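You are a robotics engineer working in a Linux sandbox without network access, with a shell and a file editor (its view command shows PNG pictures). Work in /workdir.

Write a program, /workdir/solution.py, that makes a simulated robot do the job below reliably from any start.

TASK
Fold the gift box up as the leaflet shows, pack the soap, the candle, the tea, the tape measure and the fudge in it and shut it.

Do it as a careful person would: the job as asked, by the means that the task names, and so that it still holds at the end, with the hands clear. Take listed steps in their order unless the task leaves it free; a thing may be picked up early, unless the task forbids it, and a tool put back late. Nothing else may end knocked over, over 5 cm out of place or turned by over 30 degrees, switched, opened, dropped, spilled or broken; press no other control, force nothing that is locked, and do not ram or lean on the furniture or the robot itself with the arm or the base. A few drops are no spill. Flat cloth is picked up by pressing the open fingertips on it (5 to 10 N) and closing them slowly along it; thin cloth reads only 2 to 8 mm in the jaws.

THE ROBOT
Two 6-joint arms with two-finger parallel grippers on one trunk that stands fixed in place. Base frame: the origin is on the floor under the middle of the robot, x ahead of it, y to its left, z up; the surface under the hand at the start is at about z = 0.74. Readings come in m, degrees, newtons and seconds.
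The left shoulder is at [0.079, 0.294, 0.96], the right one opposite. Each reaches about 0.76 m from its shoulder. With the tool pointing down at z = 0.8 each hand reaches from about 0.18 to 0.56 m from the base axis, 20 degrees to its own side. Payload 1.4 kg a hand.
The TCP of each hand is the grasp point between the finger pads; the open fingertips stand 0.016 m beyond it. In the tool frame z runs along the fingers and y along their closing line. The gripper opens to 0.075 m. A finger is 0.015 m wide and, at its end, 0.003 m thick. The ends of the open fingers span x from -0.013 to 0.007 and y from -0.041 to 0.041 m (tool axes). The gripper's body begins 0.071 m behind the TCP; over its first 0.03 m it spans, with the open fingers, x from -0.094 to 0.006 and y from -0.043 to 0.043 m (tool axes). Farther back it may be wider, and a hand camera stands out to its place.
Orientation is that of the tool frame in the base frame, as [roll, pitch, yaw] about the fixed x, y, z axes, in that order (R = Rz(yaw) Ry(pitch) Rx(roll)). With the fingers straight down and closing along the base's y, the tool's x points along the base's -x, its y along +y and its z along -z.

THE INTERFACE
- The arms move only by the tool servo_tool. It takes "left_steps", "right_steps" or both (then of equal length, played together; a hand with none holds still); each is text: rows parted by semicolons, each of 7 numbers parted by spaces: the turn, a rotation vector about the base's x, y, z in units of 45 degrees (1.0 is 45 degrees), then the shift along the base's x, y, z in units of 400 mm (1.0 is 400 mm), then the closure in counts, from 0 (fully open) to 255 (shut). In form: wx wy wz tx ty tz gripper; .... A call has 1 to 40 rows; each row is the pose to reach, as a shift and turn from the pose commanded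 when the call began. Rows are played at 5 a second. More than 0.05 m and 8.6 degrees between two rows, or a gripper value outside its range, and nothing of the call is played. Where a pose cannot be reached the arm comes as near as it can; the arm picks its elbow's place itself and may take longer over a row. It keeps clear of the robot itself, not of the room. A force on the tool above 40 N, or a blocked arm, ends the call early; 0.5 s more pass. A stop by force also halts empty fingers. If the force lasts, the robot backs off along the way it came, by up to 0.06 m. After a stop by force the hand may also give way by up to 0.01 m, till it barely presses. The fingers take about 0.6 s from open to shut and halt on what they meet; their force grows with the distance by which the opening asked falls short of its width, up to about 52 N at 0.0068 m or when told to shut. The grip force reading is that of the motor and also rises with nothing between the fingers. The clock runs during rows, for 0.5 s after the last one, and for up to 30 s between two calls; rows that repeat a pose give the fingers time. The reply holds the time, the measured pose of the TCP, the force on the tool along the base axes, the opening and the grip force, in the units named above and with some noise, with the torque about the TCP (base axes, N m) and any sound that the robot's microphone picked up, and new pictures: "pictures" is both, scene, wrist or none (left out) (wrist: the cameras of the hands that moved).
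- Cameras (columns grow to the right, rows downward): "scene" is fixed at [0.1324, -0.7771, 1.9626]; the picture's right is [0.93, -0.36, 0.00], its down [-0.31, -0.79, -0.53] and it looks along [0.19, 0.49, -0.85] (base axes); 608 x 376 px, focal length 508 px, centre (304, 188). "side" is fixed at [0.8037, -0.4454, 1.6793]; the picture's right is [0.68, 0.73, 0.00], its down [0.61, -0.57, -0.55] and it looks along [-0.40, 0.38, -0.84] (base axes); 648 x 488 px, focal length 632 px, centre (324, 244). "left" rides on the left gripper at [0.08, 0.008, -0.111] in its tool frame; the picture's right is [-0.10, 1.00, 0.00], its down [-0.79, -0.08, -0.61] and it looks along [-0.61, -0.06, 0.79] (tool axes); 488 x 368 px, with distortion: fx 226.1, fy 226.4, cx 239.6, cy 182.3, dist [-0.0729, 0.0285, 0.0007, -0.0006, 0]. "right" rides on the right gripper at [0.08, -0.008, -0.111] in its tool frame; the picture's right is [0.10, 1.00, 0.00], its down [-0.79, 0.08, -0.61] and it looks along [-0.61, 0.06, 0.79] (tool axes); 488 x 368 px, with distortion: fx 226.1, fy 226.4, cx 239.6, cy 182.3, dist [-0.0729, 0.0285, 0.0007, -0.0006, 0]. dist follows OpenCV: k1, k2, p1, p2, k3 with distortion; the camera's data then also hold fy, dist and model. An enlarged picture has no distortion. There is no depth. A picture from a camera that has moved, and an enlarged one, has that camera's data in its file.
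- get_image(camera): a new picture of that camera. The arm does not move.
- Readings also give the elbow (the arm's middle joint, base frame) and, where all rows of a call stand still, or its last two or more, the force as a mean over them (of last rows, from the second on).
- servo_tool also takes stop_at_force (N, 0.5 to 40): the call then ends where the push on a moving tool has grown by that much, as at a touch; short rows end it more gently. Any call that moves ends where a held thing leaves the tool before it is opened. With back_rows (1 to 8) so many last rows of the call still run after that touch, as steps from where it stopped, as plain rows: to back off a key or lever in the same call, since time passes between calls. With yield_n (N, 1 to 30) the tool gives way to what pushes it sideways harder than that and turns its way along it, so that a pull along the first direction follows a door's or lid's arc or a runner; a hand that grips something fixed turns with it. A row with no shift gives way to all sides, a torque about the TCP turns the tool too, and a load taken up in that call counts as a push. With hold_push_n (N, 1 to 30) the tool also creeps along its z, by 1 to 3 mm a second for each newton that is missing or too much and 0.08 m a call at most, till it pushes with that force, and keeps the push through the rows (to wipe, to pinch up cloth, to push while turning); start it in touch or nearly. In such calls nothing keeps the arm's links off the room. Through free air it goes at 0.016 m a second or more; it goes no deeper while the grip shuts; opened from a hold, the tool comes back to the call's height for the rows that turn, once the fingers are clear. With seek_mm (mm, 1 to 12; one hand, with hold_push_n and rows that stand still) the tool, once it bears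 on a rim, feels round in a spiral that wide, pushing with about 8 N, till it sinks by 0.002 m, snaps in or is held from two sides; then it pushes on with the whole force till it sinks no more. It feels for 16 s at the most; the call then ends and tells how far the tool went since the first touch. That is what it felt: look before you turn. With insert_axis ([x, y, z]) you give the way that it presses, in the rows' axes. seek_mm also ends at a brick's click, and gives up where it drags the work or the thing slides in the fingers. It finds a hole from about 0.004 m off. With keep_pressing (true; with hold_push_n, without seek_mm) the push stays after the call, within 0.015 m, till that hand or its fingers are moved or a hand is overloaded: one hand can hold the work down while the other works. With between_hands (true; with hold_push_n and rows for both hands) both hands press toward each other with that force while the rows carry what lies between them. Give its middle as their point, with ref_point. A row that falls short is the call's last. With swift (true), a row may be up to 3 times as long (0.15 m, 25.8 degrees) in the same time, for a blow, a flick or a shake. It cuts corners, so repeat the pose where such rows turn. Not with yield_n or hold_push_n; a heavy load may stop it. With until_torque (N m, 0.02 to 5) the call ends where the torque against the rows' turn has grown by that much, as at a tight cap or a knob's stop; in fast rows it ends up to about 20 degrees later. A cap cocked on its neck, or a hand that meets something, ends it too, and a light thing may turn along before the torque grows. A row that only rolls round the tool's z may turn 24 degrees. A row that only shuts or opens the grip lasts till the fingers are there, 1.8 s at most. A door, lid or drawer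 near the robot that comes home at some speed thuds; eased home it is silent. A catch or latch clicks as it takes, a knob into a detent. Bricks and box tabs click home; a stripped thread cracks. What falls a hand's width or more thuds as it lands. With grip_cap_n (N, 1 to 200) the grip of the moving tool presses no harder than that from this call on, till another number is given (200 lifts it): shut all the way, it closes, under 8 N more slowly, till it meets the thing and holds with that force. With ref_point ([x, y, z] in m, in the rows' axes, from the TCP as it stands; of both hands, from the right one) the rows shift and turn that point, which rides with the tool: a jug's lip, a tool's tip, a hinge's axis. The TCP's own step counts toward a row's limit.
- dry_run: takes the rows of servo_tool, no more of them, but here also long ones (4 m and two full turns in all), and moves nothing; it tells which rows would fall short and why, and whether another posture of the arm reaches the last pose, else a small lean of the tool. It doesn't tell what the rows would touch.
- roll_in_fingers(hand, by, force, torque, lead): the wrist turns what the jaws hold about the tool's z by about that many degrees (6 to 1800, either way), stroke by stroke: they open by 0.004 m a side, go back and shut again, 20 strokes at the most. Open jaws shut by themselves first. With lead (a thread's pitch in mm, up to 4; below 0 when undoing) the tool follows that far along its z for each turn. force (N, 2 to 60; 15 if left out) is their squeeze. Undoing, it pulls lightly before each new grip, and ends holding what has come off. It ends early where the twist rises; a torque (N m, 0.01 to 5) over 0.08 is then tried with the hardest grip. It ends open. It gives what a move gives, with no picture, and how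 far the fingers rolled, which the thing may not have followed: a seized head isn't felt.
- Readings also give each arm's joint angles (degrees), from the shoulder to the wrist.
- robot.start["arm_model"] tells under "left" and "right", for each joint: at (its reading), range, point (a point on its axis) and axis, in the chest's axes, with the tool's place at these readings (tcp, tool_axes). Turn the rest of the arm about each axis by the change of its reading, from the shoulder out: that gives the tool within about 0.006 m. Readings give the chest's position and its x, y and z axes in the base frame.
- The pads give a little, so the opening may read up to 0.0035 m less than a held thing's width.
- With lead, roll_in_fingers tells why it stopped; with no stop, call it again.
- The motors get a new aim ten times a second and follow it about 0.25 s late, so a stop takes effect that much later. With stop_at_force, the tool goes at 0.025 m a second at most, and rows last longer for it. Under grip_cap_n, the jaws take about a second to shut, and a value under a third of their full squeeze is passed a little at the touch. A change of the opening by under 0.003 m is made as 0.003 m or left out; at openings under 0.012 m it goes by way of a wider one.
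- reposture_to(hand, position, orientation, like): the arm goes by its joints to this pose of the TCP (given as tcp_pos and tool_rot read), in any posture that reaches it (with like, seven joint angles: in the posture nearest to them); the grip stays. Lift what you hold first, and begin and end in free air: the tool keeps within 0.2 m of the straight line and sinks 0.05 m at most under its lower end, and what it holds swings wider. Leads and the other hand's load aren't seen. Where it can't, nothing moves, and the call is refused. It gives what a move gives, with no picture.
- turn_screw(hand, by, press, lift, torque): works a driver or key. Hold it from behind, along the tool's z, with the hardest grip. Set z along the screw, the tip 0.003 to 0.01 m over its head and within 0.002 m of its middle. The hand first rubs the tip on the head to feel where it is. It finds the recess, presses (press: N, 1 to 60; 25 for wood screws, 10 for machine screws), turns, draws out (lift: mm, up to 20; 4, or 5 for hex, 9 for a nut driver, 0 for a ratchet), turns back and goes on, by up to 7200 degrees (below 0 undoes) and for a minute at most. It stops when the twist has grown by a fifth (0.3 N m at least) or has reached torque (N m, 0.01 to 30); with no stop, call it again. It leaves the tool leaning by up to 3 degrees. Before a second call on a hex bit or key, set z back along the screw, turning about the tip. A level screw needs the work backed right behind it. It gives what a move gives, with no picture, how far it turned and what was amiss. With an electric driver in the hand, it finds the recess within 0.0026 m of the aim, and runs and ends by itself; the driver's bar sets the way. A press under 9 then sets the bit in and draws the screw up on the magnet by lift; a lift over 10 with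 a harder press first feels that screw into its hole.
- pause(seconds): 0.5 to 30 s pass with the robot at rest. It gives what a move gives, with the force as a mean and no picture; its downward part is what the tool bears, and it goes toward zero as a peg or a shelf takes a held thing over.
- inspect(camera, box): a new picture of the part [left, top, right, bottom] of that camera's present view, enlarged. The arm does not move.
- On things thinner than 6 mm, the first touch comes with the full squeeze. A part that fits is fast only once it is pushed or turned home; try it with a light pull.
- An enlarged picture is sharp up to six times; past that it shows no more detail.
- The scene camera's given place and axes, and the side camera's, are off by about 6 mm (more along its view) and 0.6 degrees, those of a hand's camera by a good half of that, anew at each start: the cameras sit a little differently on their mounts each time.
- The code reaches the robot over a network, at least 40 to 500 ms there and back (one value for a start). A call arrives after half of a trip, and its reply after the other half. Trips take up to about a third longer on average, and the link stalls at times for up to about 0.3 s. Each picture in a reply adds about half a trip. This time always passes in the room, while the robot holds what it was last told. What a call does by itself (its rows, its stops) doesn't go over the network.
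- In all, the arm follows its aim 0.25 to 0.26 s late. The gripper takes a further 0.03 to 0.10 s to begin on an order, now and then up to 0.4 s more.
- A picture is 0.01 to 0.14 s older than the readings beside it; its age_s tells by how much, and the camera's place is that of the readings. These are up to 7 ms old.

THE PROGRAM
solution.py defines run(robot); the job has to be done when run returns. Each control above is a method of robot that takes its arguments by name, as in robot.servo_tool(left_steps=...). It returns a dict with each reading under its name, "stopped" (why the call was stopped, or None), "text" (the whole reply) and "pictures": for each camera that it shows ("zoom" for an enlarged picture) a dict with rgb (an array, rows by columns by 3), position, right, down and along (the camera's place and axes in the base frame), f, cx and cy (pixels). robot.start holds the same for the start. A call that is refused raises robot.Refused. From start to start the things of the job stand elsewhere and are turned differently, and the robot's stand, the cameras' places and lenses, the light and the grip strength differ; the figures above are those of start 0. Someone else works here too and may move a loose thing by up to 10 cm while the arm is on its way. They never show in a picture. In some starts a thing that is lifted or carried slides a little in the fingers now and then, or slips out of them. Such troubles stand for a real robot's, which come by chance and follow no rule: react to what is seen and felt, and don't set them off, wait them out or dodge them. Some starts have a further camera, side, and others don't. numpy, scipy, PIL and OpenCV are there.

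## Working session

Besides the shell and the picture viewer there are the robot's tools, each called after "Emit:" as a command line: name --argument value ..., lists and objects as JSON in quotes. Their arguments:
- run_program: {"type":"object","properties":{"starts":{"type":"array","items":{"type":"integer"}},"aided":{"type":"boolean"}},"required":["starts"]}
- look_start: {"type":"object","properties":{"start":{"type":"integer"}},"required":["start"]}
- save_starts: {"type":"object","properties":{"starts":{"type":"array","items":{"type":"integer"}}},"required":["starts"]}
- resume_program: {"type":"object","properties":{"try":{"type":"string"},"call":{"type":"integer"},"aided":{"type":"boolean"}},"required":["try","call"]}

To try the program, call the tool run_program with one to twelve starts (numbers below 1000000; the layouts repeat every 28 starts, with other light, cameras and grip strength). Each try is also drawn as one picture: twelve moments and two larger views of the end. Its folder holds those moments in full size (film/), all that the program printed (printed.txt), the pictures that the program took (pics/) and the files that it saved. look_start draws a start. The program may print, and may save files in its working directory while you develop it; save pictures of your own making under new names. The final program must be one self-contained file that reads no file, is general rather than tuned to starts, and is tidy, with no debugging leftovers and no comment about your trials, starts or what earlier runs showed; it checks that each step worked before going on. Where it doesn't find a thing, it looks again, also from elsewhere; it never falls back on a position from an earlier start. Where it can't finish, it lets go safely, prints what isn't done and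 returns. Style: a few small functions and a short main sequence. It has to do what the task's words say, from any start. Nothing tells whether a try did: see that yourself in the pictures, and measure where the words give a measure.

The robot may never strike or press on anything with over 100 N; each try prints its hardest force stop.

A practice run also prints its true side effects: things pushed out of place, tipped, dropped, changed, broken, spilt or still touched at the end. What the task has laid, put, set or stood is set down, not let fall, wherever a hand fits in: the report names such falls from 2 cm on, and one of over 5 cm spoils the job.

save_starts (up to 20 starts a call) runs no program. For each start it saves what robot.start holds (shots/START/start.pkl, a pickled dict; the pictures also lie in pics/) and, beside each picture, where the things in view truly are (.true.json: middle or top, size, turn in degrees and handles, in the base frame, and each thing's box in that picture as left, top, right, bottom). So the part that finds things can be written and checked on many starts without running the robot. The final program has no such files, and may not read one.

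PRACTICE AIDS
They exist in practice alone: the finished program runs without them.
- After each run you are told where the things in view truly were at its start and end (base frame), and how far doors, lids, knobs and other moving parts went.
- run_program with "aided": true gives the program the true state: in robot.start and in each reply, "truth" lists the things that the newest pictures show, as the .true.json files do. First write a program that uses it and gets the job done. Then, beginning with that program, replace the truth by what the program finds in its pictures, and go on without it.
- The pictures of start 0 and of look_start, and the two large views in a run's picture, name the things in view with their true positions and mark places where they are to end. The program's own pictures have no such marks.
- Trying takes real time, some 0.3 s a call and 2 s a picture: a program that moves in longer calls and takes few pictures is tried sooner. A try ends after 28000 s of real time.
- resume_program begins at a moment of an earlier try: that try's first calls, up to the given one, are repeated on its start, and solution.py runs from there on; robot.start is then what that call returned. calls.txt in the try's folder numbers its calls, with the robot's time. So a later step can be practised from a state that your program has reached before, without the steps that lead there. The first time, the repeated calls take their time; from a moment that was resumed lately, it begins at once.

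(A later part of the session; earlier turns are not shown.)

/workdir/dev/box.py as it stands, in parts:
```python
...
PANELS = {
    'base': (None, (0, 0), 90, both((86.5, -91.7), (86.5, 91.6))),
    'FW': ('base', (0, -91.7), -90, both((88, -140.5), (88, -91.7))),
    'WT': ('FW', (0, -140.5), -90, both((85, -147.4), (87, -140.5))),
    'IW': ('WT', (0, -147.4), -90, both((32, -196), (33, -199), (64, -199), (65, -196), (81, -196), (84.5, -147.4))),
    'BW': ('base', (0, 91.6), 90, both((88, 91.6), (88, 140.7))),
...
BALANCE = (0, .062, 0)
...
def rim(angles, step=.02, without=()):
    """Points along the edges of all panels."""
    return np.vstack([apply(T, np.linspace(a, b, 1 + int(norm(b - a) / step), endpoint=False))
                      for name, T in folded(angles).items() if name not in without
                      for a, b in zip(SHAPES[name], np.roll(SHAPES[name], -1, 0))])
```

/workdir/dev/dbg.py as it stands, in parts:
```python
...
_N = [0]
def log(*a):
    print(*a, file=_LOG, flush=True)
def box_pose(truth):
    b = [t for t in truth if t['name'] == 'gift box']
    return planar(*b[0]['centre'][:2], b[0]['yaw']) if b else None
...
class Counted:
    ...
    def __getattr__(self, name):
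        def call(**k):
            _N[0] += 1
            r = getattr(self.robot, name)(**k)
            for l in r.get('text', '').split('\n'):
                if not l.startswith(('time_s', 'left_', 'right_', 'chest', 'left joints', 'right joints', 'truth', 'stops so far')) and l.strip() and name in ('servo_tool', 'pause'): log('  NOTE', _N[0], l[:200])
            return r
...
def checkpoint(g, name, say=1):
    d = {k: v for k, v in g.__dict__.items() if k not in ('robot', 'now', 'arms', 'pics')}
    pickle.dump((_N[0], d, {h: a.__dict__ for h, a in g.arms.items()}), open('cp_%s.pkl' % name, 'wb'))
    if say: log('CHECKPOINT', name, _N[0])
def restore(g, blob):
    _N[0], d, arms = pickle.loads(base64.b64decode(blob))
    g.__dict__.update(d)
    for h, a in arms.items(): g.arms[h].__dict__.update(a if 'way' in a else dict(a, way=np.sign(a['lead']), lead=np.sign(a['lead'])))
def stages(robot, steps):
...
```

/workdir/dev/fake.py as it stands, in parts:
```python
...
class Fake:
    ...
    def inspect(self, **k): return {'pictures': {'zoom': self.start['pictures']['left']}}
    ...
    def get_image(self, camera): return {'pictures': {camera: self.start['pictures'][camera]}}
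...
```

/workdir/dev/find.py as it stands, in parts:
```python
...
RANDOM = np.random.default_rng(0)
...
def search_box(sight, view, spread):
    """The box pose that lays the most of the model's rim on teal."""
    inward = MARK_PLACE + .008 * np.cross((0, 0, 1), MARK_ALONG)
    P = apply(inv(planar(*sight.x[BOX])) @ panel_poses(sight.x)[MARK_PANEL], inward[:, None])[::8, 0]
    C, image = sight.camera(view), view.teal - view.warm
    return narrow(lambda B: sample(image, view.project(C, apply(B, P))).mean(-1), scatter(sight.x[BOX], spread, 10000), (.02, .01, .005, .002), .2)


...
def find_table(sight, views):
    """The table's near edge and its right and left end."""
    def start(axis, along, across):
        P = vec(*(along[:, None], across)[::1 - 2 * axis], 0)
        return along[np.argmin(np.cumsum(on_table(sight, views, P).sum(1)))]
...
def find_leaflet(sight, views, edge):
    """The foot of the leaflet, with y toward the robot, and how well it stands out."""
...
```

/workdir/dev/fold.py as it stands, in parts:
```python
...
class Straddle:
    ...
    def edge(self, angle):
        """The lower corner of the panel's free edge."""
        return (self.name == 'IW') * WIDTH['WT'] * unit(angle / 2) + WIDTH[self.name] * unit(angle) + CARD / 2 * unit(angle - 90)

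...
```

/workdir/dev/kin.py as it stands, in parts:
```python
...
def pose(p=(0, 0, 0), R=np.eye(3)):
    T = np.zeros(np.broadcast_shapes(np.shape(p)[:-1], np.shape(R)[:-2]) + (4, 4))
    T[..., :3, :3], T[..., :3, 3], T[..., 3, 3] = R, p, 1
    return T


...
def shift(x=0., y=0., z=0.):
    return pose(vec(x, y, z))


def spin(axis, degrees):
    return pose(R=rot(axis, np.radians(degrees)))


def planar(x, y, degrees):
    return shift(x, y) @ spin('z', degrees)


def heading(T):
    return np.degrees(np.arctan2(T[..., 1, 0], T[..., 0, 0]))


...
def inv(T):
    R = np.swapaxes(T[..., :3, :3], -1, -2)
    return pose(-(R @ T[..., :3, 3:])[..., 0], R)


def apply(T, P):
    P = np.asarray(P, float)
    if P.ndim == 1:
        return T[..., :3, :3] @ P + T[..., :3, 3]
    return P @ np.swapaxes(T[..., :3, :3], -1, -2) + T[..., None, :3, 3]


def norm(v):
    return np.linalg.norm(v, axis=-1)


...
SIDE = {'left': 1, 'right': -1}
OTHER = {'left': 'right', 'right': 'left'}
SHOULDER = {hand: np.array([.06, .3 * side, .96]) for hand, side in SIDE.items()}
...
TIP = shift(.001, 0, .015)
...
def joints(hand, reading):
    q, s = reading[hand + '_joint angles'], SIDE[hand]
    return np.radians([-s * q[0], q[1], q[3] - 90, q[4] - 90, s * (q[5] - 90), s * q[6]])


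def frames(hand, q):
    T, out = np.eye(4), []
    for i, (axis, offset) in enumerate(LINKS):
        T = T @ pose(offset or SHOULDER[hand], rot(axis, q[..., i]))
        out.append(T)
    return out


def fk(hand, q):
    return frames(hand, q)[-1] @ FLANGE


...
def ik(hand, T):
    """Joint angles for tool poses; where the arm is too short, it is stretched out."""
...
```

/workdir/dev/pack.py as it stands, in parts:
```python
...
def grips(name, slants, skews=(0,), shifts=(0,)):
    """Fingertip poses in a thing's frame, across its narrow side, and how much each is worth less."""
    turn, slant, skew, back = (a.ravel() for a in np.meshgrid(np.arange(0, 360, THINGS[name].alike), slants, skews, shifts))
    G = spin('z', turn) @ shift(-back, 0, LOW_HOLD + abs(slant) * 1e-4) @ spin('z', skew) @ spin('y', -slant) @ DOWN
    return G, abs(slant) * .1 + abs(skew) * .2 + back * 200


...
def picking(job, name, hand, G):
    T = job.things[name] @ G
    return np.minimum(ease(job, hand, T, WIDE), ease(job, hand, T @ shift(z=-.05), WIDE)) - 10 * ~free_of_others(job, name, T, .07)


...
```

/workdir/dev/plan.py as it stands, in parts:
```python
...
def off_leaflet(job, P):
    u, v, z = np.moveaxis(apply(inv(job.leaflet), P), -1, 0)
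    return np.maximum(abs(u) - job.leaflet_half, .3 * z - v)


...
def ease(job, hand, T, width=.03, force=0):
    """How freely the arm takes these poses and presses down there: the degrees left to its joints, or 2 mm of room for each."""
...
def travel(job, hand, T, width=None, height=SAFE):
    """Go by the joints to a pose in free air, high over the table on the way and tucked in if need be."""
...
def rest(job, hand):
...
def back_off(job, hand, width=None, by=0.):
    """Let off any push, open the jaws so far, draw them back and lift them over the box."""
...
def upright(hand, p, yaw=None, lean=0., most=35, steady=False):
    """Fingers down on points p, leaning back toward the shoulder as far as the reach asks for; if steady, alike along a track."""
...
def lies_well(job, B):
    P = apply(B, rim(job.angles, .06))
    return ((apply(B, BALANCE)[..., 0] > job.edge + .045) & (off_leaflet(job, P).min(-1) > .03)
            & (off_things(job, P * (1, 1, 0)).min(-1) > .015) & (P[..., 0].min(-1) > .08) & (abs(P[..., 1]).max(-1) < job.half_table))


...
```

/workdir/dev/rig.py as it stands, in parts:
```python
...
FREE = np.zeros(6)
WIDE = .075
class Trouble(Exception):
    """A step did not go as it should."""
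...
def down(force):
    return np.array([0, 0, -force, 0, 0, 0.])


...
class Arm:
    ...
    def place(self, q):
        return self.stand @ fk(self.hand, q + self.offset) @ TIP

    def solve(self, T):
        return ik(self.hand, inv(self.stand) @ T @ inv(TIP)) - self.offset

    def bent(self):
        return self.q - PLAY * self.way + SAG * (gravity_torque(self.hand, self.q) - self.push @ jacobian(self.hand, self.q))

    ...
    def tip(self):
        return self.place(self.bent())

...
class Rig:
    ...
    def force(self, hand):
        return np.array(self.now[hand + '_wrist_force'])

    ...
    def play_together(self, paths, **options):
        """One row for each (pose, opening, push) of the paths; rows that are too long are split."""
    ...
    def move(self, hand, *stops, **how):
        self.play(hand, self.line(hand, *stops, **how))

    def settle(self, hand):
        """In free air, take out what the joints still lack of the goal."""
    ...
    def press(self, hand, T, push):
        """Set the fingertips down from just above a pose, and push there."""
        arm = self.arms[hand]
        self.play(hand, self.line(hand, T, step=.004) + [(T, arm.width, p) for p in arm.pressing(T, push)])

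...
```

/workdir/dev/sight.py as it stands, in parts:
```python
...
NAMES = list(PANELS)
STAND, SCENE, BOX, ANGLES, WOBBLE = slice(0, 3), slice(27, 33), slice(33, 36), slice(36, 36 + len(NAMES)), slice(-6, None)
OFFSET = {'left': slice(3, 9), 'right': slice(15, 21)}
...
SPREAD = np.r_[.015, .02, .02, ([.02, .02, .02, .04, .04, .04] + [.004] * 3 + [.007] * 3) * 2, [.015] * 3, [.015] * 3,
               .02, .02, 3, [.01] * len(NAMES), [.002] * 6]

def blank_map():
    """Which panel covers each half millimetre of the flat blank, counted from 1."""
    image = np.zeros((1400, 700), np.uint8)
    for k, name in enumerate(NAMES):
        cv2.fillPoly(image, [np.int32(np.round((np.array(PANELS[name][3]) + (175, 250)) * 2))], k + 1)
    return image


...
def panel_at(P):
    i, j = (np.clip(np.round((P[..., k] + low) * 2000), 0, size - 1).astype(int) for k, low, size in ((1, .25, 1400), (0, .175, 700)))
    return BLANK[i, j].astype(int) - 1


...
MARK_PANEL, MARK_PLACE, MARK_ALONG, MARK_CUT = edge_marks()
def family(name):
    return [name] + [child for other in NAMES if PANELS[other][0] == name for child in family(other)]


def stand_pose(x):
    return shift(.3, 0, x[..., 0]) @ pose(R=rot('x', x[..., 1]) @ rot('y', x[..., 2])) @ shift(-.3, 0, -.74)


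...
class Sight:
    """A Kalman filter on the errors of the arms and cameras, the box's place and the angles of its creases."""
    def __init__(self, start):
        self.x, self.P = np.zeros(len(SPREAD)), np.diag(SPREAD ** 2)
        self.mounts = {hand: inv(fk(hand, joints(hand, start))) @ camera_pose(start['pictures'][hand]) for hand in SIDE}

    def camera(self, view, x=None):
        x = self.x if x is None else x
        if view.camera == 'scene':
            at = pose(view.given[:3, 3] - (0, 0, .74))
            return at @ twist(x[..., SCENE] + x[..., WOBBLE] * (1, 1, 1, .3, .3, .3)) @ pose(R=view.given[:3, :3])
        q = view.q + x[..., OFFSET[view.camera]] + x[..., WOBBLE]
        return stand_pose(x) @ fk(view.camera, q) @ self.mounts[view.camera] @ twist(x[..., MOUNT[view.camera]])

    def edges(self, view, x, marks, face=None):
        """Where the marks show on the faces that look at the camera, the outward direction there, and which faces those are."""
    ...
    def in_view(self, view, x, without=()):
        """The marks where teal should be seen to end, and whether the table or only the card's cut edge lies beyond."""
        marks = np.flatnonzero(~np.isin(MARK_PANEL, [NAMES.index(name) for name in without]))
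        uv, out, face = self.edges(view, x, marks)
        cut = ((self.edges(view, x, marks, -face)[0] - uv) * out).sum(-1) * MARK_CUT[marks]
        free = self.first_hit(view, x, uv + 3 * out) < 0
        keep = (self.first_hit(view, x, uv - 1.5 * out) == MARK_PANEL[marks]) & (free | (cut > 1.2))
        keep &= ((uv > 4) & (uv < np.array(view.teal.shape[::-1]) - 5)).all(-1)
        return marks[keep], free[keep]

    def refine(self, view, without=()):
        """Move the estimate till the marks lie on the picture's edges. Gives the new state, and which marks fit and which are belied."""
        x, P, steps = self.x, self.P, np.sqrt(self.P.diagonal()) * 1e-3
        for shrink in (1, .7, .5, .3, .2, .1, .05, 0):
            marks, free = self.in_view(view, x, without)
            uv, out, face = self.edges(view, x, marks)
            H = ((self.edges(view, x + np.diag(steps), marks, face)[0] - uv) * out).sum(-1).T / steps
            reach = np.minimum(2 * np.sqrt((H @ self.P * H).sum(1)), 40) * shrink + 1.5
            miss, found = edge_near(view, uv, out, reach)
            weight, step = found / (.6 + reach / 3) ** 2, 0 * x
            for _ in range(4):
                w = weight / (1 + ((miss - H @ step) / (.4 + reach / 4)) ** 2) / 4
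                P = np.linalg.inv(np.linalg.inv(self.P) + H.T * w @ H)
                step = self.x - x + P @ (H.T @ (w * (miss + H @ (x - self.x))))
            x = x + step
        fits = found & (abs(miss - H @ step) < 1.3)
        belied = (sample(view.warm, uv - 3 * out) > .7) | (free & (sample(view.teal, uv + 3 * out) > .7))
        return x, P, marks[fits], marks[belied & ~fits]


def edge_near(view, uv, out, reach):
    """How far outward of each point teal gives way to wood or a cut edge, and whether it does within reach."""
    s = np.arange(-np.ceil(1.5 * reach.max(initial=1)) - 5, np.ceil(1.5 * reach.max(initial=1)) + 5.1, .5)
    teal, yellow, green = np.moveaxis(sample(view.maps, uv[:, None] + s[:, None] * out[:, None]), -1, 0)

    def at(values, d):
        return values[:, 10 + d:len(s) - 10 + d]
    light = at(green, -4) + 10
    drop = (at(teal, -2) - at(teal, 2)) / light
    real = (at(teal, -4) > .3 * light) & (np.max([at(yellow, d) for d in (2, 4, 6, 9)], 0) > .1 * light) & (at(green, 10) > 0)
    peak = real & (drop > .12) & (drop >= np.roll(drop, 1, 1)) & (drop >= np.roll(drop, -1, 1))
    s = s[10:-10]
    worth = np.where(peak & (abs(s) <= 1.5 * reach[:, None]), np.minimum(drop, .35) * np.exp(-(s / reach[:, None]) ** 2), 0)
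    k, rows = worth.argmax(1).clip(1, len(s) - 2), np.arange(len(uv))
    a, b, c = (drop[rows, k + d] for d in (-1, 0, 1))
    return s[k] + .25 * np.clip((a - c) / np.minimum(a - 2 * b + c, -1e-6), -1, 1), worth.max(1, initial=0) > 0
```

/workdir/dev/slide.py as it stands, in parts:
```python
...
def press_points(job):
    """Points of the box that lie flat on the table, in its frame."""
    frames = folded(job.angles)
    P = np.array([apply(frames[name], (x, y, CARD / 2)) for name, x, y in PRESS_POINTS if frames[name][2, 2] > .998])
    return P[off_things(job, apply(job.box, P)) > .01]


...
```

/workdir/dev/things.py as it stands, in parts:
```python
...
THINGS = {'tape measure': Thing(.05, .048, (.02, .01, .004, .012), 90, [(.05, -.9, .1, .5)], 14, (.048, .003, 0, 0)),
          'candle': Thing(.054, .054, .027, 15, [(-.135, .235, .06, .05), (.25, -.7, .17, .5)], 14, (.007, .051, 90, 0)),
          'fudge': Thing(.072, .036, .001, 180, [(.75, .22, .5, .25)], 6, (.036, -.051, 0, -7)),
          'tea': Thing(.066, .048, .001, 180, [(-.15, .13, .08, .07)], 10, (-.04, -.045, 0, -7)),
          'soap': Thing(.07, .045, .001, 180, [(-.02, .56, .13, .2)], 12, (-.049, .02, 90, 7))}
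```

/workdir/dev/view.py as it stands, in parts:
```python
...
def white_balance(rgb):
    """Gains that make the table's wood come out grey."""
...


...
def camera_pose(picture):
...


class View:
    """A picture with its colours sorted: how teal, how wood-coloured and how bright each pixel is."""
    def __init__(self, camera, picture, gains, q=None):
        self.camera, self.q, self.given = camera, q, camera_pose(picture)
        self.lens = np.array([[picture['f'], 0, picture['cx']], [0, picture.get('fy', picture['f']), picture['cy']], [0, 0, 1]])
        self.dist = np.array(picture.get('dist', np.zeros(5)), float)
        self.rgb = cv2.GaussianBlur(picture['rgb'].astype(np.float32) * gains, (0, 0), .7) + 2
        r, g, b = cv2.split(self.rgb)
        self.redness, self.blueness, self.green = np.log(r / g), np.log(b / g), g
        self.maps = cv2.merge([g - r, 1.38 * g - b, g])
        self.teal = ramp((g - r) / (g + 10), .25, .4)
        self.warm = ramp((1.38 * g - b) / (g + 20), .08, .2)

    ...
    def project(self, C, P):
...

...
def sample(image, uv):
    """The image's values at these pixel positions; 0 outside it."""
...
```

View /workdir/tmp/m.png

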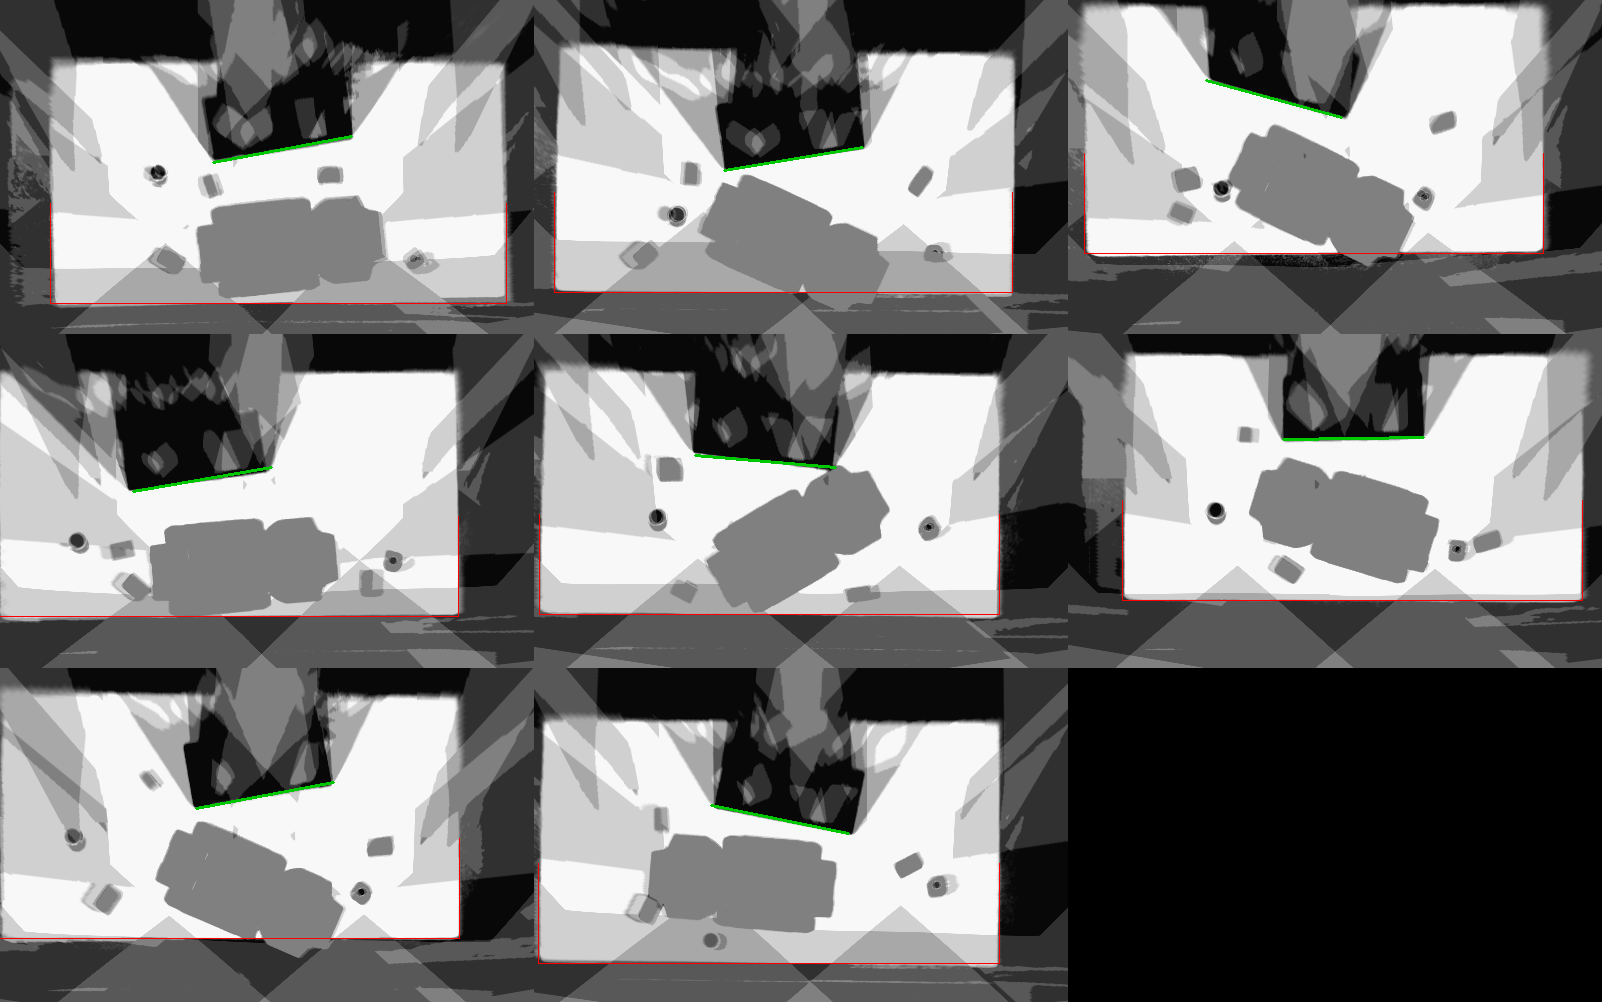

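```bash
cd /workdir; python3 - <<'E'
s=open('/workdir/dev/sight.py').read()
s=s.replace("""        self.mounts = {hand: inv(fk(hand, joints(hand, start))) @ camera_pose(start['pictures'][hand]) for hand in SIDE}
""","""        self.mounts = {hand: inv(tool_pose(hand, start)) @ camera_pose(start['pictures'][hand]) for hand in SIDE}

    def loosen(self, part, spread):
        self.P[part, part] += np.diag(np.broadcast_to(spread, self.x[part].shape) ** 2)
""")
a=s.index("    def refine(self"); b=s.index("def edge_near")
s=s[:a]+'''    def absorb(self, view, without=()):
        """Move the estimate till the marks lie on the picture's edges. Counts for each panel the marks that fit and those belied."""
        self.x[WOBBLE] = self.P[WOBBLE] = self.P[:, WOBBLE] = 0
        self.loosen(WOBBLE, SPREAD[WOBBLE])
        x, steps, known = self.x, np.sqrt(self.P.diagonal()) * 1e-3, np.linalg.inv(self.P)
        for shrink in (1, .7, .5, .3, .2, .1, .05, 0):
            marks, free = self.in_view(view, x, without)
            uv, out, face = self.edges(view, x, marks)
            H = ((self.edges(view, x + np.diag(steps), marks, face)[0] - uv) * out).sum(-1).T / steps
            reach = np.minimum(2 * np.sqrt((H @ self.P * H).sum(1)), 40) * shrink + 1.5
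            miss, found = edge_near(view, uv, out, reach)
            step = 0 * x
            for _ in range(4):
                weight = found / (1.2 + reach / 1.5) ** 2 / (1 + ((miss - H @ step) / (.4 + reach / 4)) ** 2)
                P = np.linalg.inv(known + H.T * weight @ H)
                step = self.x - x + P @ (H.T @ (weight * (miss + H @ (x - self.x))))
            x = x + step
        self.x, self.P = x, P
        fits = found & (abs(miss - H @ step) < 1.3)
        belied = ~fits & ((sample(view.warm, uv - 3 * out) > .7) | (free & (sample(view.teal, uv + 3 * out) > .7)))
        view.x, view.fits, view.belied = x, marks[fits], marks[belied]
        return np.array([np.bincount(MARK_PANEL[marks[which]], minlength=len(NAMES)) for which in (fits, belied)])

    def scan(self, views, name):
        """Set a crease to the angle at which the most of the edges beyond it show."""
        k, marks = ANGLES.start + NAMES.index(name), np.flatnonzero(np.isin(MARK_PANEL, [NAMES.index(part) for part in family(name)]))
        angles = np.arange(-4, RANGE.get(name, 150), .5 if name in ('IW', 'BW', 'LID') else 1)
        score = -4 * np.minimum(abs(angles - self.x[k]) / 25, 1)
        for view in views:
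            X = np.tile(view.x, (len(angles), 1))
            X[:, ANGLES], X[:, k] = self.x[ANGLES], angles
            uv, out, _ = self.edges(view, X, marks)
            beyond = np.maximum(sample(view.warm, uv + out), sample(view.warm, uv + 2.5 * out))
            score += (sample(view.teal, uv - 2 * out) * beyond - sample(view.warm, uv - 2.5 * out)).sum(-1)
        self.x[k] = angles[score.argmax()]

    def follow(self, views, turned):
        """Fit the box by the panels that were left alone, find the turned ones, and fit it all together."""
        P = self.P.copy()
        if turned:
            for view in views:
                self.absorb(view, [part for name in turned for part in family(name)])
            for name in turned:
                self.scan(views, name)
            self.P = P
        return sum(self.absorb(view) for view in views)


'''+s[b:]
s=s.replace("""

def blank_map""","""RANGE = {'FW': 110, 'IW': 93, 'BW': 110, 'LID': 110}


def blank_map""",1)
open('/workdir/dev/sight.py','w').write(s)
s=open('/workdir/dev/kin.py').read()
s=s.replace("""def frames(hand, q):""","""def tool_pose(hand, reading):
    return pose(reading[hand + '_tcp_pos'], Rotation.from_euler('xyz', reading[hand + '_tool_rot'], degrees=True).as_matrix())


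def frames(hand, q):""")
open('/workdir/dev/kin.py','w').write(s)
s=open('/workdir/dev/rig.py').read()
s=s.replace("""    def bent(self):""","""    def correct(self, stand, offset):
        q, self.stand, self.offset = self.solve(self.goal), stand, offset
        self.goal = self.place(q)

    def bent(self):""")
open('/workdir/dev/rig.py','w').write(s)
s=open('/workdir/dev/plan.py').read()
s=s.replace("(abs(P[..., 1]).max(-1) < job.half_table)","(P[..., 1].min(-1) > job.ends[0]) & (P[..., 1].max(-1) < job.ends[1])").replace("job.leaflet_half",".22")
open('/workdir/dev/plan.py','w').write(s)
E
cat > dev/look.py <<'E'


# ---------------------------------------------------------------- looking


def picture(job, camera, about=None):
    """A new view from a camera; of the scene camera, enlarged round these points if any are given."""
    if about is None:
        shot = job.robot.get_image(camera=camera)['pictures'][camera]
    else:
        uv = job.scene.project(job.sight.camera(job.scene), about).clip(0, job.scene.teal.shape[::-1])
        corners = np.r_[uv.min(0) - 12, uv.max(0) + 12].clip(0, job.scene.teal.shape[::-1] * 2)
        shot = job.robot.inspect(camera=camera, box=[int(v) for v in corners])['pictures']['zoom']
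    if camera not in job.gains:
        job.gains[camera] = white_balance(shot['rgb'])
    view = View(camera, shot, job.gains[camera])
    if camera in SIDE:
        job.arms[camera].q = ik(camera, view.given @ inv(job.sight.mounts[camera]))
        view.q = job.arms[camera].bent()
    keep_view(job, view, shot)
    return view


def swing_arms(job, degrees):
    """Swing both arms, tucked up high, so far out to their sides."""
    job.play_together({hand: [(T, WIDE, FREE) for T in arm.place(np.linspace(arm.solve(arm.goal), np.radians([SIDE[hand] * degrees, 0, -8, -6, 0, 0]), 7))]
                       for hand, arm in job.arms.items()})


def calibrate(job, view):
    """Learn from a view of the flat blank how the arm and the camera are off. If the blank has been moved, it is sought anew."""
    sight = job.sight
    before = sight.x.copy(), sight.P.copy()
    for lost in (False, True):
        if lost:
            sight.x[BOX] = search_box(sight, view, (.15, .15, 40))[0]
            sight.loosen(BOX, (.02, .02, 3))
        fits, belied = sight.absorb(view).sum(1)
        log('  cal', view.camera, fits, belied, sight.x[BOX], 'wob', np.round(sight.x[WOBBLE] * 1000, 1))
        if belied <= .15 * fits:
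            break
        sight.x, sight.P = before[0].copy(), before[1].copy()
    job.box = planar(*sight.x[BOX])
    for hand, arm in job.arms.items():
        arm.correct(stand_pose(sight.x), sight.x[OFFSET[hand]].copy())


def viewpoints(job, hand, view, count=6):
    """Hand poses, as unlike each other as can be, from which the camera sees much of the blank's edge."""
    arm, n = job.arms[hand], 3000
    p = apply(job.box, BALANCE) + RANDOM.uniform((-.3, -.35, .085), (.1, .35, .17), (n, 3))
    T = upright(hand, p) @ spin('x', RANDOM.uniform(-30, 30, n)) @ spin('y', RANDOM.uniform(-25, 25, n)) @ spin('z', RANDOM.uniform(-100, 100, n))
    T = T[ease(job, hand, T, WIDE) > 9]
    uv = view.project(T @ inv(TIP) @ job.sight.mounts[hand], apply(job.box, rim(job.angles))[panel_at(rim(job.angles) * 1.04) < 0])
    shown = ((uv > 10) & (uv < (478, 165))).all(-1).sum(-1)
    T = T[shown >= .55 * shown.max()]
    q, chosen = arm.solve(T), [0]
    for _ in range(count):
        chosen.append(norm((q[:, None] - q[chosen]) * (1.5, 2, 2, 1.5, 1.5, 1)).min(1).argmax())
    chosen, here = chosen[1:], arm.q
    while chosen:
        k = chosen.pop(abs(q[chosen] - here).max(1).argmin())
        here = q[k]
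        yield T[k]


def survey(job):
    """Find the blank, the table, the leaflet and the things, and calibrate both arms on the blank."""
    sight, views = job.sight, []
    for degrees in (5, -32, 45):
        swing_arms(job, degrees)
        views += [picture(job, hand) for hand in SIDE]
    swing_arms(job, 75)
    job.scene = picture(job, 'scene')
    sight.x[BOX] = .45, 0, 0
    for view in [job.scene] + views[:4]:
        sight.x[BOX], fit = search_box(sight, view, (.3, .45, 180))
        if fit > .85:
            break
    else:
        raise Trouble('the flat box is nowhere to be seen')
    for view in [job.scene] + views[:4]:
        calibrate(job, view)
    for hand, view in zip(SIDE, views):
        job.edge, job.ends = find_table(sight, views)
        job.leaflet, _ = find_leaflet(sight, views[:4], job.edge)
        for T in viewpoints(job, hand, view):
            travel(job, hand, T)
            calibrate(job, picture(job, hand))
        rest(job, hand)
    calibrate(job, picture(job, 'scene', apply(job.box, rim(job.angles))))
    job.square = 180 if abs(heading(job.box)) > 90 else 0
    job.front = 'left' if job.square else 'right'
E
cat > dev/job.py <<'E'


class Job(Rig):
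    """The robot, and what it knows of the table and all that is on it."""

    def __init__(self, robot):
        super().__init__(robot)
        self.sight, self.gains = Sight(robot.start), {}
        self.angles = dict.fromkeys(PANELS, 0.)
        self.things = {}
E
cat >> dev/dbg.py <<'E'
_V = []
def keep_view(job, view, shot):
    r = job.robot.last
    d = dict(n=_N[0], camera=view.camera, shot={k: v for k, v in shot.items() if k != 'rgb'}, png=cv2.imencode('.png', shot['rgb'])[1], gains=job.gains[view.camera], q=view.q, truth=r.get('truth'),
             x=job.sight.x.copy(), P=job.sight.P.copy(), angles=dict(job.angles), box=getattr(job, 'box', None), mounts=job.sight.mounts,
             read={h: joints(h, job.now) for h in SIDE}, rawq={h: a.q for h, a in job.arms.items()}, way={h: a.way for h, a in job.arms.items()}, time=job.now['time_s'])
    with open('views.pkl', 'ab') as f: pickle.dump(d, f)
E
python3 - <<'E'
s=open('/workdir/dev/dbg.py').read()
s=s.replace("            r = getattr(self.robot, name)(**k)\n","            r = self.last = getattr(self.robot, name)(**k)\n")
s=s.replace("k not in ('robot', 'now', 'arms', 'pics')}","k not in ('robot', 'now', 'arms', 'pics', 'sight', 'scene')}\n    d['_sight'] = g.sight.__dict__; d['_scene'] = {k: getattr(g.scene, k) for k in ('camera', 'q', 'given', 'lens', 'dist', 'size')} if hasattr(g, 'scene') else None")
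s=s.replace("    g.__dict__.update(d)\n","    g.sight.__dict__.update(d.pop('_sight')); g.scene = View.__new__(View); g.scene.__dict__.update(d.pop('_scene')); g.__dict__.update(d)\n")
open('/workdir/dev/dbg.py','w').write(s)
s=open('/workdir/dev/view.py').read()
s=s.replace("self.camera, self.q, self.given = camera, q, camera_pose(picture)","self.camera, self.q, self.given, self.size = camera, q, camera_pose(picture), np.array(picture['rgb'].shape[1::-1])")
open('/workdir/dev/view.py','w').write(s)
s=open('/workdir/dev/look.py').read()
s=s.replace(".clip(0, job.scene.teal.shape[::-1])\n","\n").replace("np.r_[uv.min(0) - 12, uv.max(0) + 12].clip(0, job.scene.teal.shape[::-1] * 2)","np.clip([uv.min(0) - 12, uv.max(0) + 12], 0, job.scene.size).ravel()")
open('/workdir/dev/look.py','w').write(s)
s=open('/workdir/dev/sight.py').read()
s=s.replace("np.array(view.teal.shape[::-1]) - 5","view.size - 5")
open('/workdir/dev/sight.py','w').write(s)
E
echo "dev/kin.py dev/rig.py dev/box.py dev/things.py dev/view.py dev/sight.py dev/find.py dev/plan.py dev/look.py dev/slide.py dev/fold.py dev/tray.py dev/pack.py dev/lid.py dev/job.py dev/dbg.py tmp/e.py" > parts.txt
cat > tmp/e.py <<'E'


def true_things(job):
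    t = job.robot.start['truth']; t2 = job.robot.get_image(camera='scene')['truth']
    D = job.box @ inv(box_pose(t2))
    return {x['name']: D @ planar(*x['centre'][:2], x['yaw']) for x in t + t2 if x['name'] in THINGS}


def hover(job):
    job.things = true_things(job)
    for name in THINGS:
        G, cost = grips(name, (-10, 0, 10, 20, 30, 40, 48), (-25, 0, 25), (0, .012))
        sc = {hand: np.minimum(picking(job, name, hand, G), 12) - cost for hand in SIDE}
        hand = max(sc, key=lambda h: sc[h].max())
        if sc[hand].max() < -5: log('cannot reach', name); continue
        rest(job, OTHER[hand])
        travel(job, hand, job.things[name] @ G[sc[hand].argmax()] @ shift(z=-.08), WIDE)
        picture(job, hand); log('hover', name, _N[0])


def touch(job):
    for hand in SIDE:
        rest(job, OTHER[hand])
        P = apply(job.box, press_points(job)); T = upright(hand, P, most=35)
        e = np.minimum(ease(job, hand, T, 0, 10), ease(job, hand, shift(z=.06) @ T, 0)) - 99 * (P[:, 0] < job.edge + .03)
        ok = np.flatnonzero(e > 5)
        if not len(ok): continue
        r = norm(P[ok, :2] - SHOULDER[hand][:2])
        for k in (ok[r.argmin()], ok[r.argmax()]):
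            travel(job, hand, shift(z=.07) @ T[k], 0)
            job.move(hand, shift(z=.012) @ T[k], step=.015); job.settle(hand)
            job.press(hand, T[k], down(10))
            a = job.arms[hand]; log('touch', hand, 'r %.2f' % norm(P[k, :2] - SHOULDER[hand][:2]), 'tip z %.1f' % (a.tip()[2, 3] * 1000), job.force(hand))
            picture(job, hand)
            back_off(job, hand)


def run(robot):
    stages(robot, [('survey', lambda j: (survey(j), log('time', j.now['time_s'], 'edge', j.edge, j.ends))), ('hover', hover), ('touch', touch)])
E
python3 mk.py; cat dev/fake.py; cat show.sh
```

```text
"""Kinematic stand-in for dry checks: python3 dev/fake.py START"""
import sys, pickle, json, glob, os, runpy, numpy as np
sys.path.insert(0, '/workdir/dev')
from kin import *
class Fake:
    class Refused(Exception): pass
    def __init__(self, n):
        self.start = pickle.load(open('/workdir/shots/%d/start.pkl' % n, 'rb'))
        tr = {t['name']: t for f in glob.glob('/workdir/shots/%d/pics/*.true.json' % n) for t in json.load(open(f))['things']}
        self.now = dict(self.start); self.start['truth'] = list(tr.values())
        self.T = {h: fk(h, joints(h, self.start)) for h in SIDE}; self.calls = 0
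    def servo_tool(self, **k):
        self.calls += 1
        r = dict(self.now, stopped=None, text='')
        for h in SIDE:
            if h + '_steps' in k:
                rows = np.array([x.split() for x in k[h + '_steps'].split(';')], float)
                for x in rows:
                    T = pose(self.T[h][:3, 3] + .4 * x[3:6], Rotation.from_rotvec(x[:3] * np.pi / 4).as_matrix() @ self.T[h][:3, :3])
                    if leeway(ik(h, T)) < .01: print('call', self.calls, h, 'leeway', round(leeway(ik(h, T)), 1), T[:3, 3].round(3), np.degrees(ik(h, T)).round())
                self.T[h] = T; q = np.degrees(ik(h, T)); s = SIDE[h]
                r[h + '_joint angles'] = [-s * q[0], q[1], 0, q[2] + 90, q[3] + 90, s * q[4] + 90, s * q[5]]
                r[h + '_grip_width'] = max(.06 if k.get("grip_cap_n", 99) < 19 else .003, .075 * (1 - rows[-1, 6] / 255)); r['time_s'] += .2 * len(rows) + .8
        self.now = r
        return r
    def inspect(self, **k): return {'pictures': {'zoom': self.start['pictures']['left']}}
    def dry_run(self, **k): return {'text': 'every row is in reach'}
    def get_image(self, camera): return {'pictures': {camera: self.start['pictures'][camera]}}
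    def pause(self, seconds): self.now['time_s'] += seconds; return dict(self.now)
if __name__ == '__main__':
    os.makedirs('/tmp/fk', exist_ok=True); os.chdir('/tmp/fk')
    f = Fake(int(sys.argv[1]))
    runpy.run_path('/workdir/solution.py')['run'](f)
    print('ok', f.calls)
#!/bin/bash
d=$(ls -d /workdir/runs/*${1}* | tail -1); sed 's/array//g; s/ w 0.0 f 4.//g' $d/out.txt | cut -c1-${2:-170}; tail -5 $d/printed.txt; echo $d
```

```bash
cd /workdir; sed -i "s/def get_image(self, camera): return {'pictures': {camera: self.start\['pictures'\]\[camera\]}}/def get_image(self, camera): return {'pictures': {camera: self.start['pictures'][camera]}, 'truth': self.start['truth']}/" dev/fake.py; timeout 200 python3 dev/fake.py 8 2>&1 | tail -8; tail -5 /tmp/fk/out.txt
```

```text
call 19 right leeway 0.0 [ 0.365 -0.359  0.841] [ -17.   10.   37.  -49.   -2. -118.]
call 19 right leeway 0.0 [ 0.365 -0.359  0.841] [ -17.   10.   37.  -49.   -2. -118.]
call 20 right leeway 0.0 [ 0.365 -0.359  0.841] [ -17.   10.   37.  -49.   -2. -118.]
ok 39
hover soap 52
CHECKPOINT hover 52
touch left r 0.42 tip z -34.6 [ 0.2 -1.  -0.1]
touch left r 0.42 tip z -34.5 [ 0.2 -1.  -0.1]
CHECKPOINT touch 67
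```

Emit:
run_program --starts '[8,5,2,12]' --aided true

```text
start 8: the program crashed; ended at 11 s after 11 calls; force stops 0; side effects: none; picture: runs/066_start8/film.png
truly, at the start (base frame, m): gift box middle [0.424, 0.001, 0.741], turned -173.0 degrees; soap middle [0.319, 0.248, 0.75], turned 177.0 degrees; gift box inside top [0.424, -0.001, 0.743], turned -173.0 degrees; candle middle [0.412, 0.268, 0.75], turned 73.0 degrees; tea middle [0.542, 0.242, 0.75], turned -84.0 degrees; tape measure middle [0.35, -0.38, 0.749], turned 42.0 degrees; fudge middle [0.391, -0.501, 0.75], turned 57.0 degrees; gift box right lid wing middle [0.353, -0.241, 0.741], turned to 0.0 degrees (shut 90.0, open 0.0); gift box right back ear middle [0.329, -0.128, 0.741], turned to 0.0 degrees (shut 90.0, open 0.0); gift box lid middle [0.453, -0.224, 0.741], turned to 0.0 degrees (shut 90.0, open 0.0); gift box back wall middle [0.439, -0.114, 0.741], turned to -0.0 degrees (shut 90.0, open 0.0); gift box right side middle [0.313, -0.013, 0.741], turned to 0.0 degrees (shut 90.0, open 0.0); gift box lid flap middle [0.467, -0.33, 0.741], turned to 0.0 degrees (shut 90.0, open 0.0); gift box left lid wing middle [0.554, -0.214, 0.741], turned to 0.0 degrees (shut 90.0, open 0.0); gift box left back ear middle [0.549, -0.099, 0.741], turned to 0.0 degrees (shut 90.0, open 0.0); gift box left side middle [0.534, 0.016, 0.741], turned to 0.0 degrees (shut 90.0, open 0.0)
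truly, at the end (base frame, m): gift box middle [0.424, 0.001, 0.741], turned -173.0 degrees; soap middle [0.319, 0.248, 0.75], turned 177.0 degrees; gift box inside top [0.424, -0.001, 0.743], turned -173.0 degrees; candle middle [0.412, 0.268, 0.75], turned 73.0 degrees; tea middle [0.542, 0.242, 0.75], turned -84.0 degrees; tape measure middle [0.35, -0.38, 0.749], turned 42.0 degrees; fudge middle [0.391, -0.501, 0.75], turned 57.0 degrees
truly, parts that move: gift box right lid wing turns from 90 (shut) to 0 (open) degrees: 0 at the start, 0 to 0 on the way, 0 at the end; gift box right back ear turns from 90 (shut) to 0 (open) degrees: 0 at the start, 0 to 0 on the way, 0 at the end; gift box lid turns from 90 (shut) to 0 (open) degrees: 0 at the start, 0 to 0 on the way, 0 at the end; gift box back wall turns from 90 (shut) to 0 (open) degrees: -0 at the start, -0 to -0 on the way, -0 at the end; gift box right side turns from 90 (shut) to 0 (open) degrees: 0 at the start, 0 to 0 on the way, 0 at the end; gift box lid flap turns from 90 (shut) to 0 (open) degrees: 0 at the start, 0 to 0 on the way, 0 at the end; gift box left lid wing turns from 90 (shut) to 0 (open) degrees: 0 at the start, 0 to 0 on the way, 0 at the end; gift box left back ear turns from 90 (shut) to 0 (open) degrees: 0 at the start, 0 to 0 on the way, 0 at the end
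Traceback (most recent call last):
  File "solution.py", line 1777, in run
    stages(robot, [('survey', lambda j: (survey(j), log('time', j.now['time_s'], 'edge', j.edge, j.ends))), ('hover', hover), ('touch', touch)])
    ~~~~~~^^^^^^^^^^^^^^^^^^^^^^^^^^^^^^^^^^^^^^^^^^^^^^^^^^^^^^^^^^^^^^^^^^^^^^^^^^^^^^^^^^^^^^^^^^^^^^^^^^^^^^^^^^^^^^^^^^^^^^^^^^^^^^^^^^^^^^
  File "solution.py", line 1729, in stages
    step(g); checkpoint(g, name)
    ~~~~^^^
  File "solution.py", line 1777, in <lambda>
    stages(robot, [('survey', lambda j: (survey(j), log('time', j.now['time_s'], 'edge', j.edge, j.ends))), ('hover', hover), ('touch', touch)])
                                         ~~~~~~^^^
  File "solution.py", line 979, in survey
    for T in viewpoints(job, hand, view):
             ~~~~~~~~~~^^^^^^^^^^^^^^^^^
  File "solution.py", line 948, in viewpoints
    T = T[shown >= .55 * shown.max()]
                         ~~~~~~~~~^^
ValueError: zero-size array to reduction operation maximum which has no identity

start 5: the program ran to its end; ended at 138 s after 67 calls; force stops 0; side effects: none; picture: runs/066_start5/film.png
truly, at the start (base frame, m): gift box middle [0.519, -0.098, 0.741], turned -17.0 degrees; soap middle [0.387, 0.142, 0.75], turned -124.0 degrees; gift box inside top [0.52, -0.096, 0.743], turned -17.0 degrees; candle middle [0.553, 0.358, 0.75], turned 23.0 degrees; tea middle [0.772, 0.263, 0.75], turned -95.0 degrees; tape measure middle [0.445, -0.361, 0.749], turned 173.0 degrees; fudge middle [0.471, -0.449, 0.75], turned -72.0 degrees; gift box left front ear middle [0.379, -0.178, 0.741], turned to -0.0 degrees (shut 90.0, open 0.0); gift box left side middle [0.413, -0.066, 0.741], turned to 0.0 degrees (shut 90.0,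 open 0.0); gift box front wall middle [0.486, -0.209, 0.741], turned to -0.0 degrees (shut 90.0, open 0.0); gift box wall top middle [0.478, -0.236, 0.741], turned to -0.0 degrees (shut 90.0, open 0.0); gift box inner wall middle [0.47, -0.262, 0.741], turned to 0.0 degrees (shut 90.0, open 0.0); gift box left back ear middle [0.446, 0.045, 0.741], turned to 0.0 degrees (shut 90.0, open 0.0); gift box right front ear middle [0.592, -0.242, 0.741], turned to -0.0 degrees (shut 90.0, open 0.0); gift box back wall middle [0.553, 0.014, 0.741], turned to -0.0 degrees (shut 90.0, open 0.0); gift box right side middle [0.626, -0.13, 0.741], turned to 0.0 degrees (shut 90.0, open 0.0)
truly, at the end (base frame, m): gift box middle [0.519, -0.098, 0.741], turned -17.0 degrees; soap middle [0.387, 0.142, 0.75], turned -124.0 degrees; gift box inside top [0.52, -0.096, 0.743], turned -17.0 degrees; candle middle [0.553, 0.358, 0.75], turned 23.0 degrees; tea middle [0.772, 0.263, 0.75], turned -95.0 degrees; tape measure middle [0.445, -0.361, 0.749], turned 173.0 degrees; fudge middle [0.471, -0.449, 0.75], turned -72.0 degrees
truly, parts that move: gift box left front ear turns from 90 (shut) to 0 (open) degrees: -0 at the start, -0 to -0 on the way, -0 at the end; gift box left side turns from 90 (shut) to 0 (open) degrees: 0 at the start, 0 to 0 on the way, 0 at the end; gift box front wall turns from 90 (shut) to 0 (open) degrees: -0 at the start, -0 to -0 on the way, -0 at the end; gift box wall top turns from 90 (shut) to 0 (open) degrees: -0 at the start, -0 to -0 on the way, -0 at the end; gift box inner wall turns from 90 (shut) to 0 (open) degrees: 0 at the start, 0 to 0 on the way, 0 at the end; gift box left back ear turns from 90 (shut) to 0 (open) degrees: 0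 at the start, 0 to 0 on the way, 0 at the end; gift box right front ear turns from 90 (shut) to 0 (open) degrees: -0 at the start, -0 to -0 on the way, -0 at the end; gift box back wall turns from 90 (shut) to 0 (open) degrees: -0 at the start, -0 to -0 on the way, 0 at the end

start 2: the program crashed; ended at 10 s after 11 calls; force stops 0; side effects: none; picture: runs/066_start2/film.png
truly, at the start (base frame, m): gift box middle [0.548, 0.108, 0.741], turned 154.0 degrees; soap middle [0.561, 0.434, 0.75], turned -79.0 degrees; gift box inside top [0.547, 0.107, 0.743], turned 154.0 degrees; candle middle [0.529, 0.333, 0.75], turned -179.0 degrees; tea middle [0.461, 0.45, 0.75], turned 66.0 degrees; tape measure middle [0.502, -0.271, 0.749], turned -123.0 degrees; fudge middle [0.723, -0.326, 0.75], turned 108.0 degrees; gift box lid flap middle [0.402, -0.192, 0.741], turned to 0.0 degrees (shut 90.0, open 0.0); gift box right front ear middle [0.5, 0.262, 0.741], turned to -0.0 degrees (shut 90.0, open 0.0); gift box lid middle [0.448, -0.096, 0.741], turned to 0.0 degrees (shut 90.0, open 0.0)
truly, at the end (base frame, m): gift box middle [0.548, 0.108, 0.741], turned 154.0 degrees; soap middle [0.561, 0.434, 0.75], turned -79.0 degrees; gift box inside top [0.547, 0.107, 0.743], turned 154.0 degrees; candle middle [0.529, 0.333, 0.75], turned -179.0 degrees; tea middle [0.461, 0.45, 0.75], turned 66.0 degrees; tape measure middle [0.502, -0.271, 0.749], turned -123.0 degrees; fudge middle [0.723, -0.326, 0.75], turned 108.0 degrees
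truly, parts that move: gift box lid flap turns from 90 (shut) to 0 (open) degrees: 0 at the start, 0 to 0 on the way, 0 at the end; gift box right front ear turns from 90 (shut) to 0 (open) degrees: -0 at the start, -0 to -0 on the way, -0 at the end; gift box lid turns from 90 (shut) to 0 (open) degrees: 0 at the start, 0 to 0 on the way, 0 at the end; gift box right side turns from 90 (shut) to 0 (open) degrees: 0 at the start, 0 to 0 on the way, 0 at the end; gift box right lid wing turns from 90 (shut) to 0 (open) degrees: 0 at the start, 0 to 0 on the way, 0 at the end; gift box left lid wing turns from 90 (shut) to 0 (open) degrees: 0 at the start, 0 to 0 on the way, 0 at the end; gift box right back ear turns from 90 (shut) to 0 (open) degrees: 0 at the start, 0 to 0 on the way, 0 at the end; gift box front wall turns from 90 (shut) to 0 (open) degrees: -0 at the start, -0 to -0 on the way, -0 at the end
Traceback (most recent call last):
  File "solution.py", line 1777, in run
    stages(robot, [('survey', lambda j: (survey(j), log('time', j.now['time_s'], 'edge', j.edge, j.ends))), ('hover', hover), ('touch', touch)])
    ~~~~~~^^^^^^^^^^^^^^^^^^^^^^^^^^^^^^^^^^^^^^^^^^^^^^^^^^^^^^^^^^^^^^^^^^^^^^^^^^^^^^^^^^^^^^^^^^^^^^^^^^^^^^^^^^^^^^^^^^^^^^^^^^^^^^^^^^^^^^
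  File "solution.py", line 1729, in stages
    step(g); checkpoint(g, name)
    ~~~~^^^
  File "solution.py", line 1777, in <lambda>
    stages(robot, [('survey', lambda j: (survey(j), log('time', j.now['time_s'], 'edge', j.edge, j.ends))), ('hover', hover), ('touch', touch)])
                                         ~~~~~~^^^
  File "solution.py", line 979, in survey
    for T in viewpoints(job, hand, view):
             ~~~~~~~~~~^^^^^^^^^^^^^^^^^
  File "solution.py", line 948, in viewpoints
    T = T[shown >= .55 * shown.max()]
                         ~~~~~~~~~^^
ValueError: zero-size array to reduction operation maximum which has no identity

start 12: the program ran to its end; ended at 117 s after 54 calls; force stops 0; side effects: none; picture: runs/066_start12/film.png
truly, at the start (base frame, m): gift box middle [0.378, 0.173, 0.741], turned 176.0 degrees; soap middle [0.385, 0.411, 0.75], turned -7.0 degrees; gift box inside top [0.378, 0.171, 0.743], turned 176.0 degrees; candle middle [0.35, 0.537, 0.75], turned -155.0 degrees; tea middle [0.618, 0.366, 0.75], turned -90.0 degrees; tape measure middle [0.419, -0.335, 0.749], turned 119.0 degrees; fudge middle [0.597, -0.349, 0.75], turned 56.0 degrees; gift box right front ear middle [0.276, 0.299, 0.741], turned to -0.0 degrees (shut 90.0, open 0.0); gift box right lid wing middle [0.26, -0.049, 0.741], turned to 0.0 degrees (shut 90.0, open 0.0); gift box right back ear middle [0.258, 0.066, 0.741], turned to 0.0 degrees (shut 90.0, open 0.0); gift box front wall middle [0.386, 0.289, 0.741], turned to -0.0 degrees (shut 90.0, open 0.0); gift box wall top middle [0.388, 0.317, 0.741], turned to -0.0 degrees (shut 90.0, open 0.0); gift box inner wall middle [0.39, 0.344, 0.741], turned to 0.0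 degrees (shut 90.0, open 0.0); gift box lid middle [0.361, -0.054, 0.741], turned to 0.0 degrees (shut 90.0, open 0.0); gift box back wall middle [0.369, 0.057, 0.741], turned to -0.0 degrees (shut 90.0, open 0.0); gift box right side middle [0.267, 0.181, 0.741], turned to 0.0 degrees (shut 90.0, open 0.0)
truly, at the end (base frame, m): gift box middle [0.378, 0.173, 0.741], turned 176.0 degrees; soap middle [0.385, 0.411, 0.75], turned -7.0 degrees; gift box inside top [0.378, 0.171, 0.743], turned 176.0 degrees; candle middle [0.35, 0.537, 0.75], turned -155.0 degrees; tea middle [0.618, 0.366, 0.75], turned -90.0 degrees; tape measure middle [0.419, -0.335, 0.749], turned 119.0 degrees; fudge middle [0.597, -0.349, 0.75], turned 56.0 degrees; gift box inner wall middle [0.39, 0.344, 0.741], turned to 0.0 degrees (shut 90.0, open 0.0); gift box right front ear middle [0.276, 0.299, 0.741], turned to -0.0 degrees (shut 90.0, open 0.0); gift box wall top middle [0.388, 0.317, 0.741], turned to -0.0 degrees (shut 90.0, open 0.0)
truly, parts that move: gift box right front ear turns from 90 (shut) to 0 (open) degrees: -0 at the start, -0 to -0 on the way, -0 at the end; gift box right lid wing turns from 90 (shut) to 0 (open) degrees: 0 at the start, 0 to 0 on the way, 0 at the end; gift box right back ear turns from 90 (shut) to 0 (open) degrees: 0 at the start, 0 to 0 on the way, 0 at the end; gift box front wall turns from 90 (shut) to 0 (open) degrees: -0 at the start, -0 to -0 on the way, -0 at the end; gift box wall top turns from 90 (shut) to 0 (open) degrees: -0 at the start, -0 to -0 on the way, -0 at the end; gift box inner wall turns from 90 (shut) to 0 (open) degrees: 0 at the start, 0 to 0 on the way, 0 at the end; gift box lid turns from 90 (shut) to 0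 (open) degrees: 0 at the start, 0 to 0 on the way, 0 at the end; gift box back wall turns from 90 (shut) to 0 (open) degrees: -0 at the start, -0 to -0 on the way, -0 at the end
```

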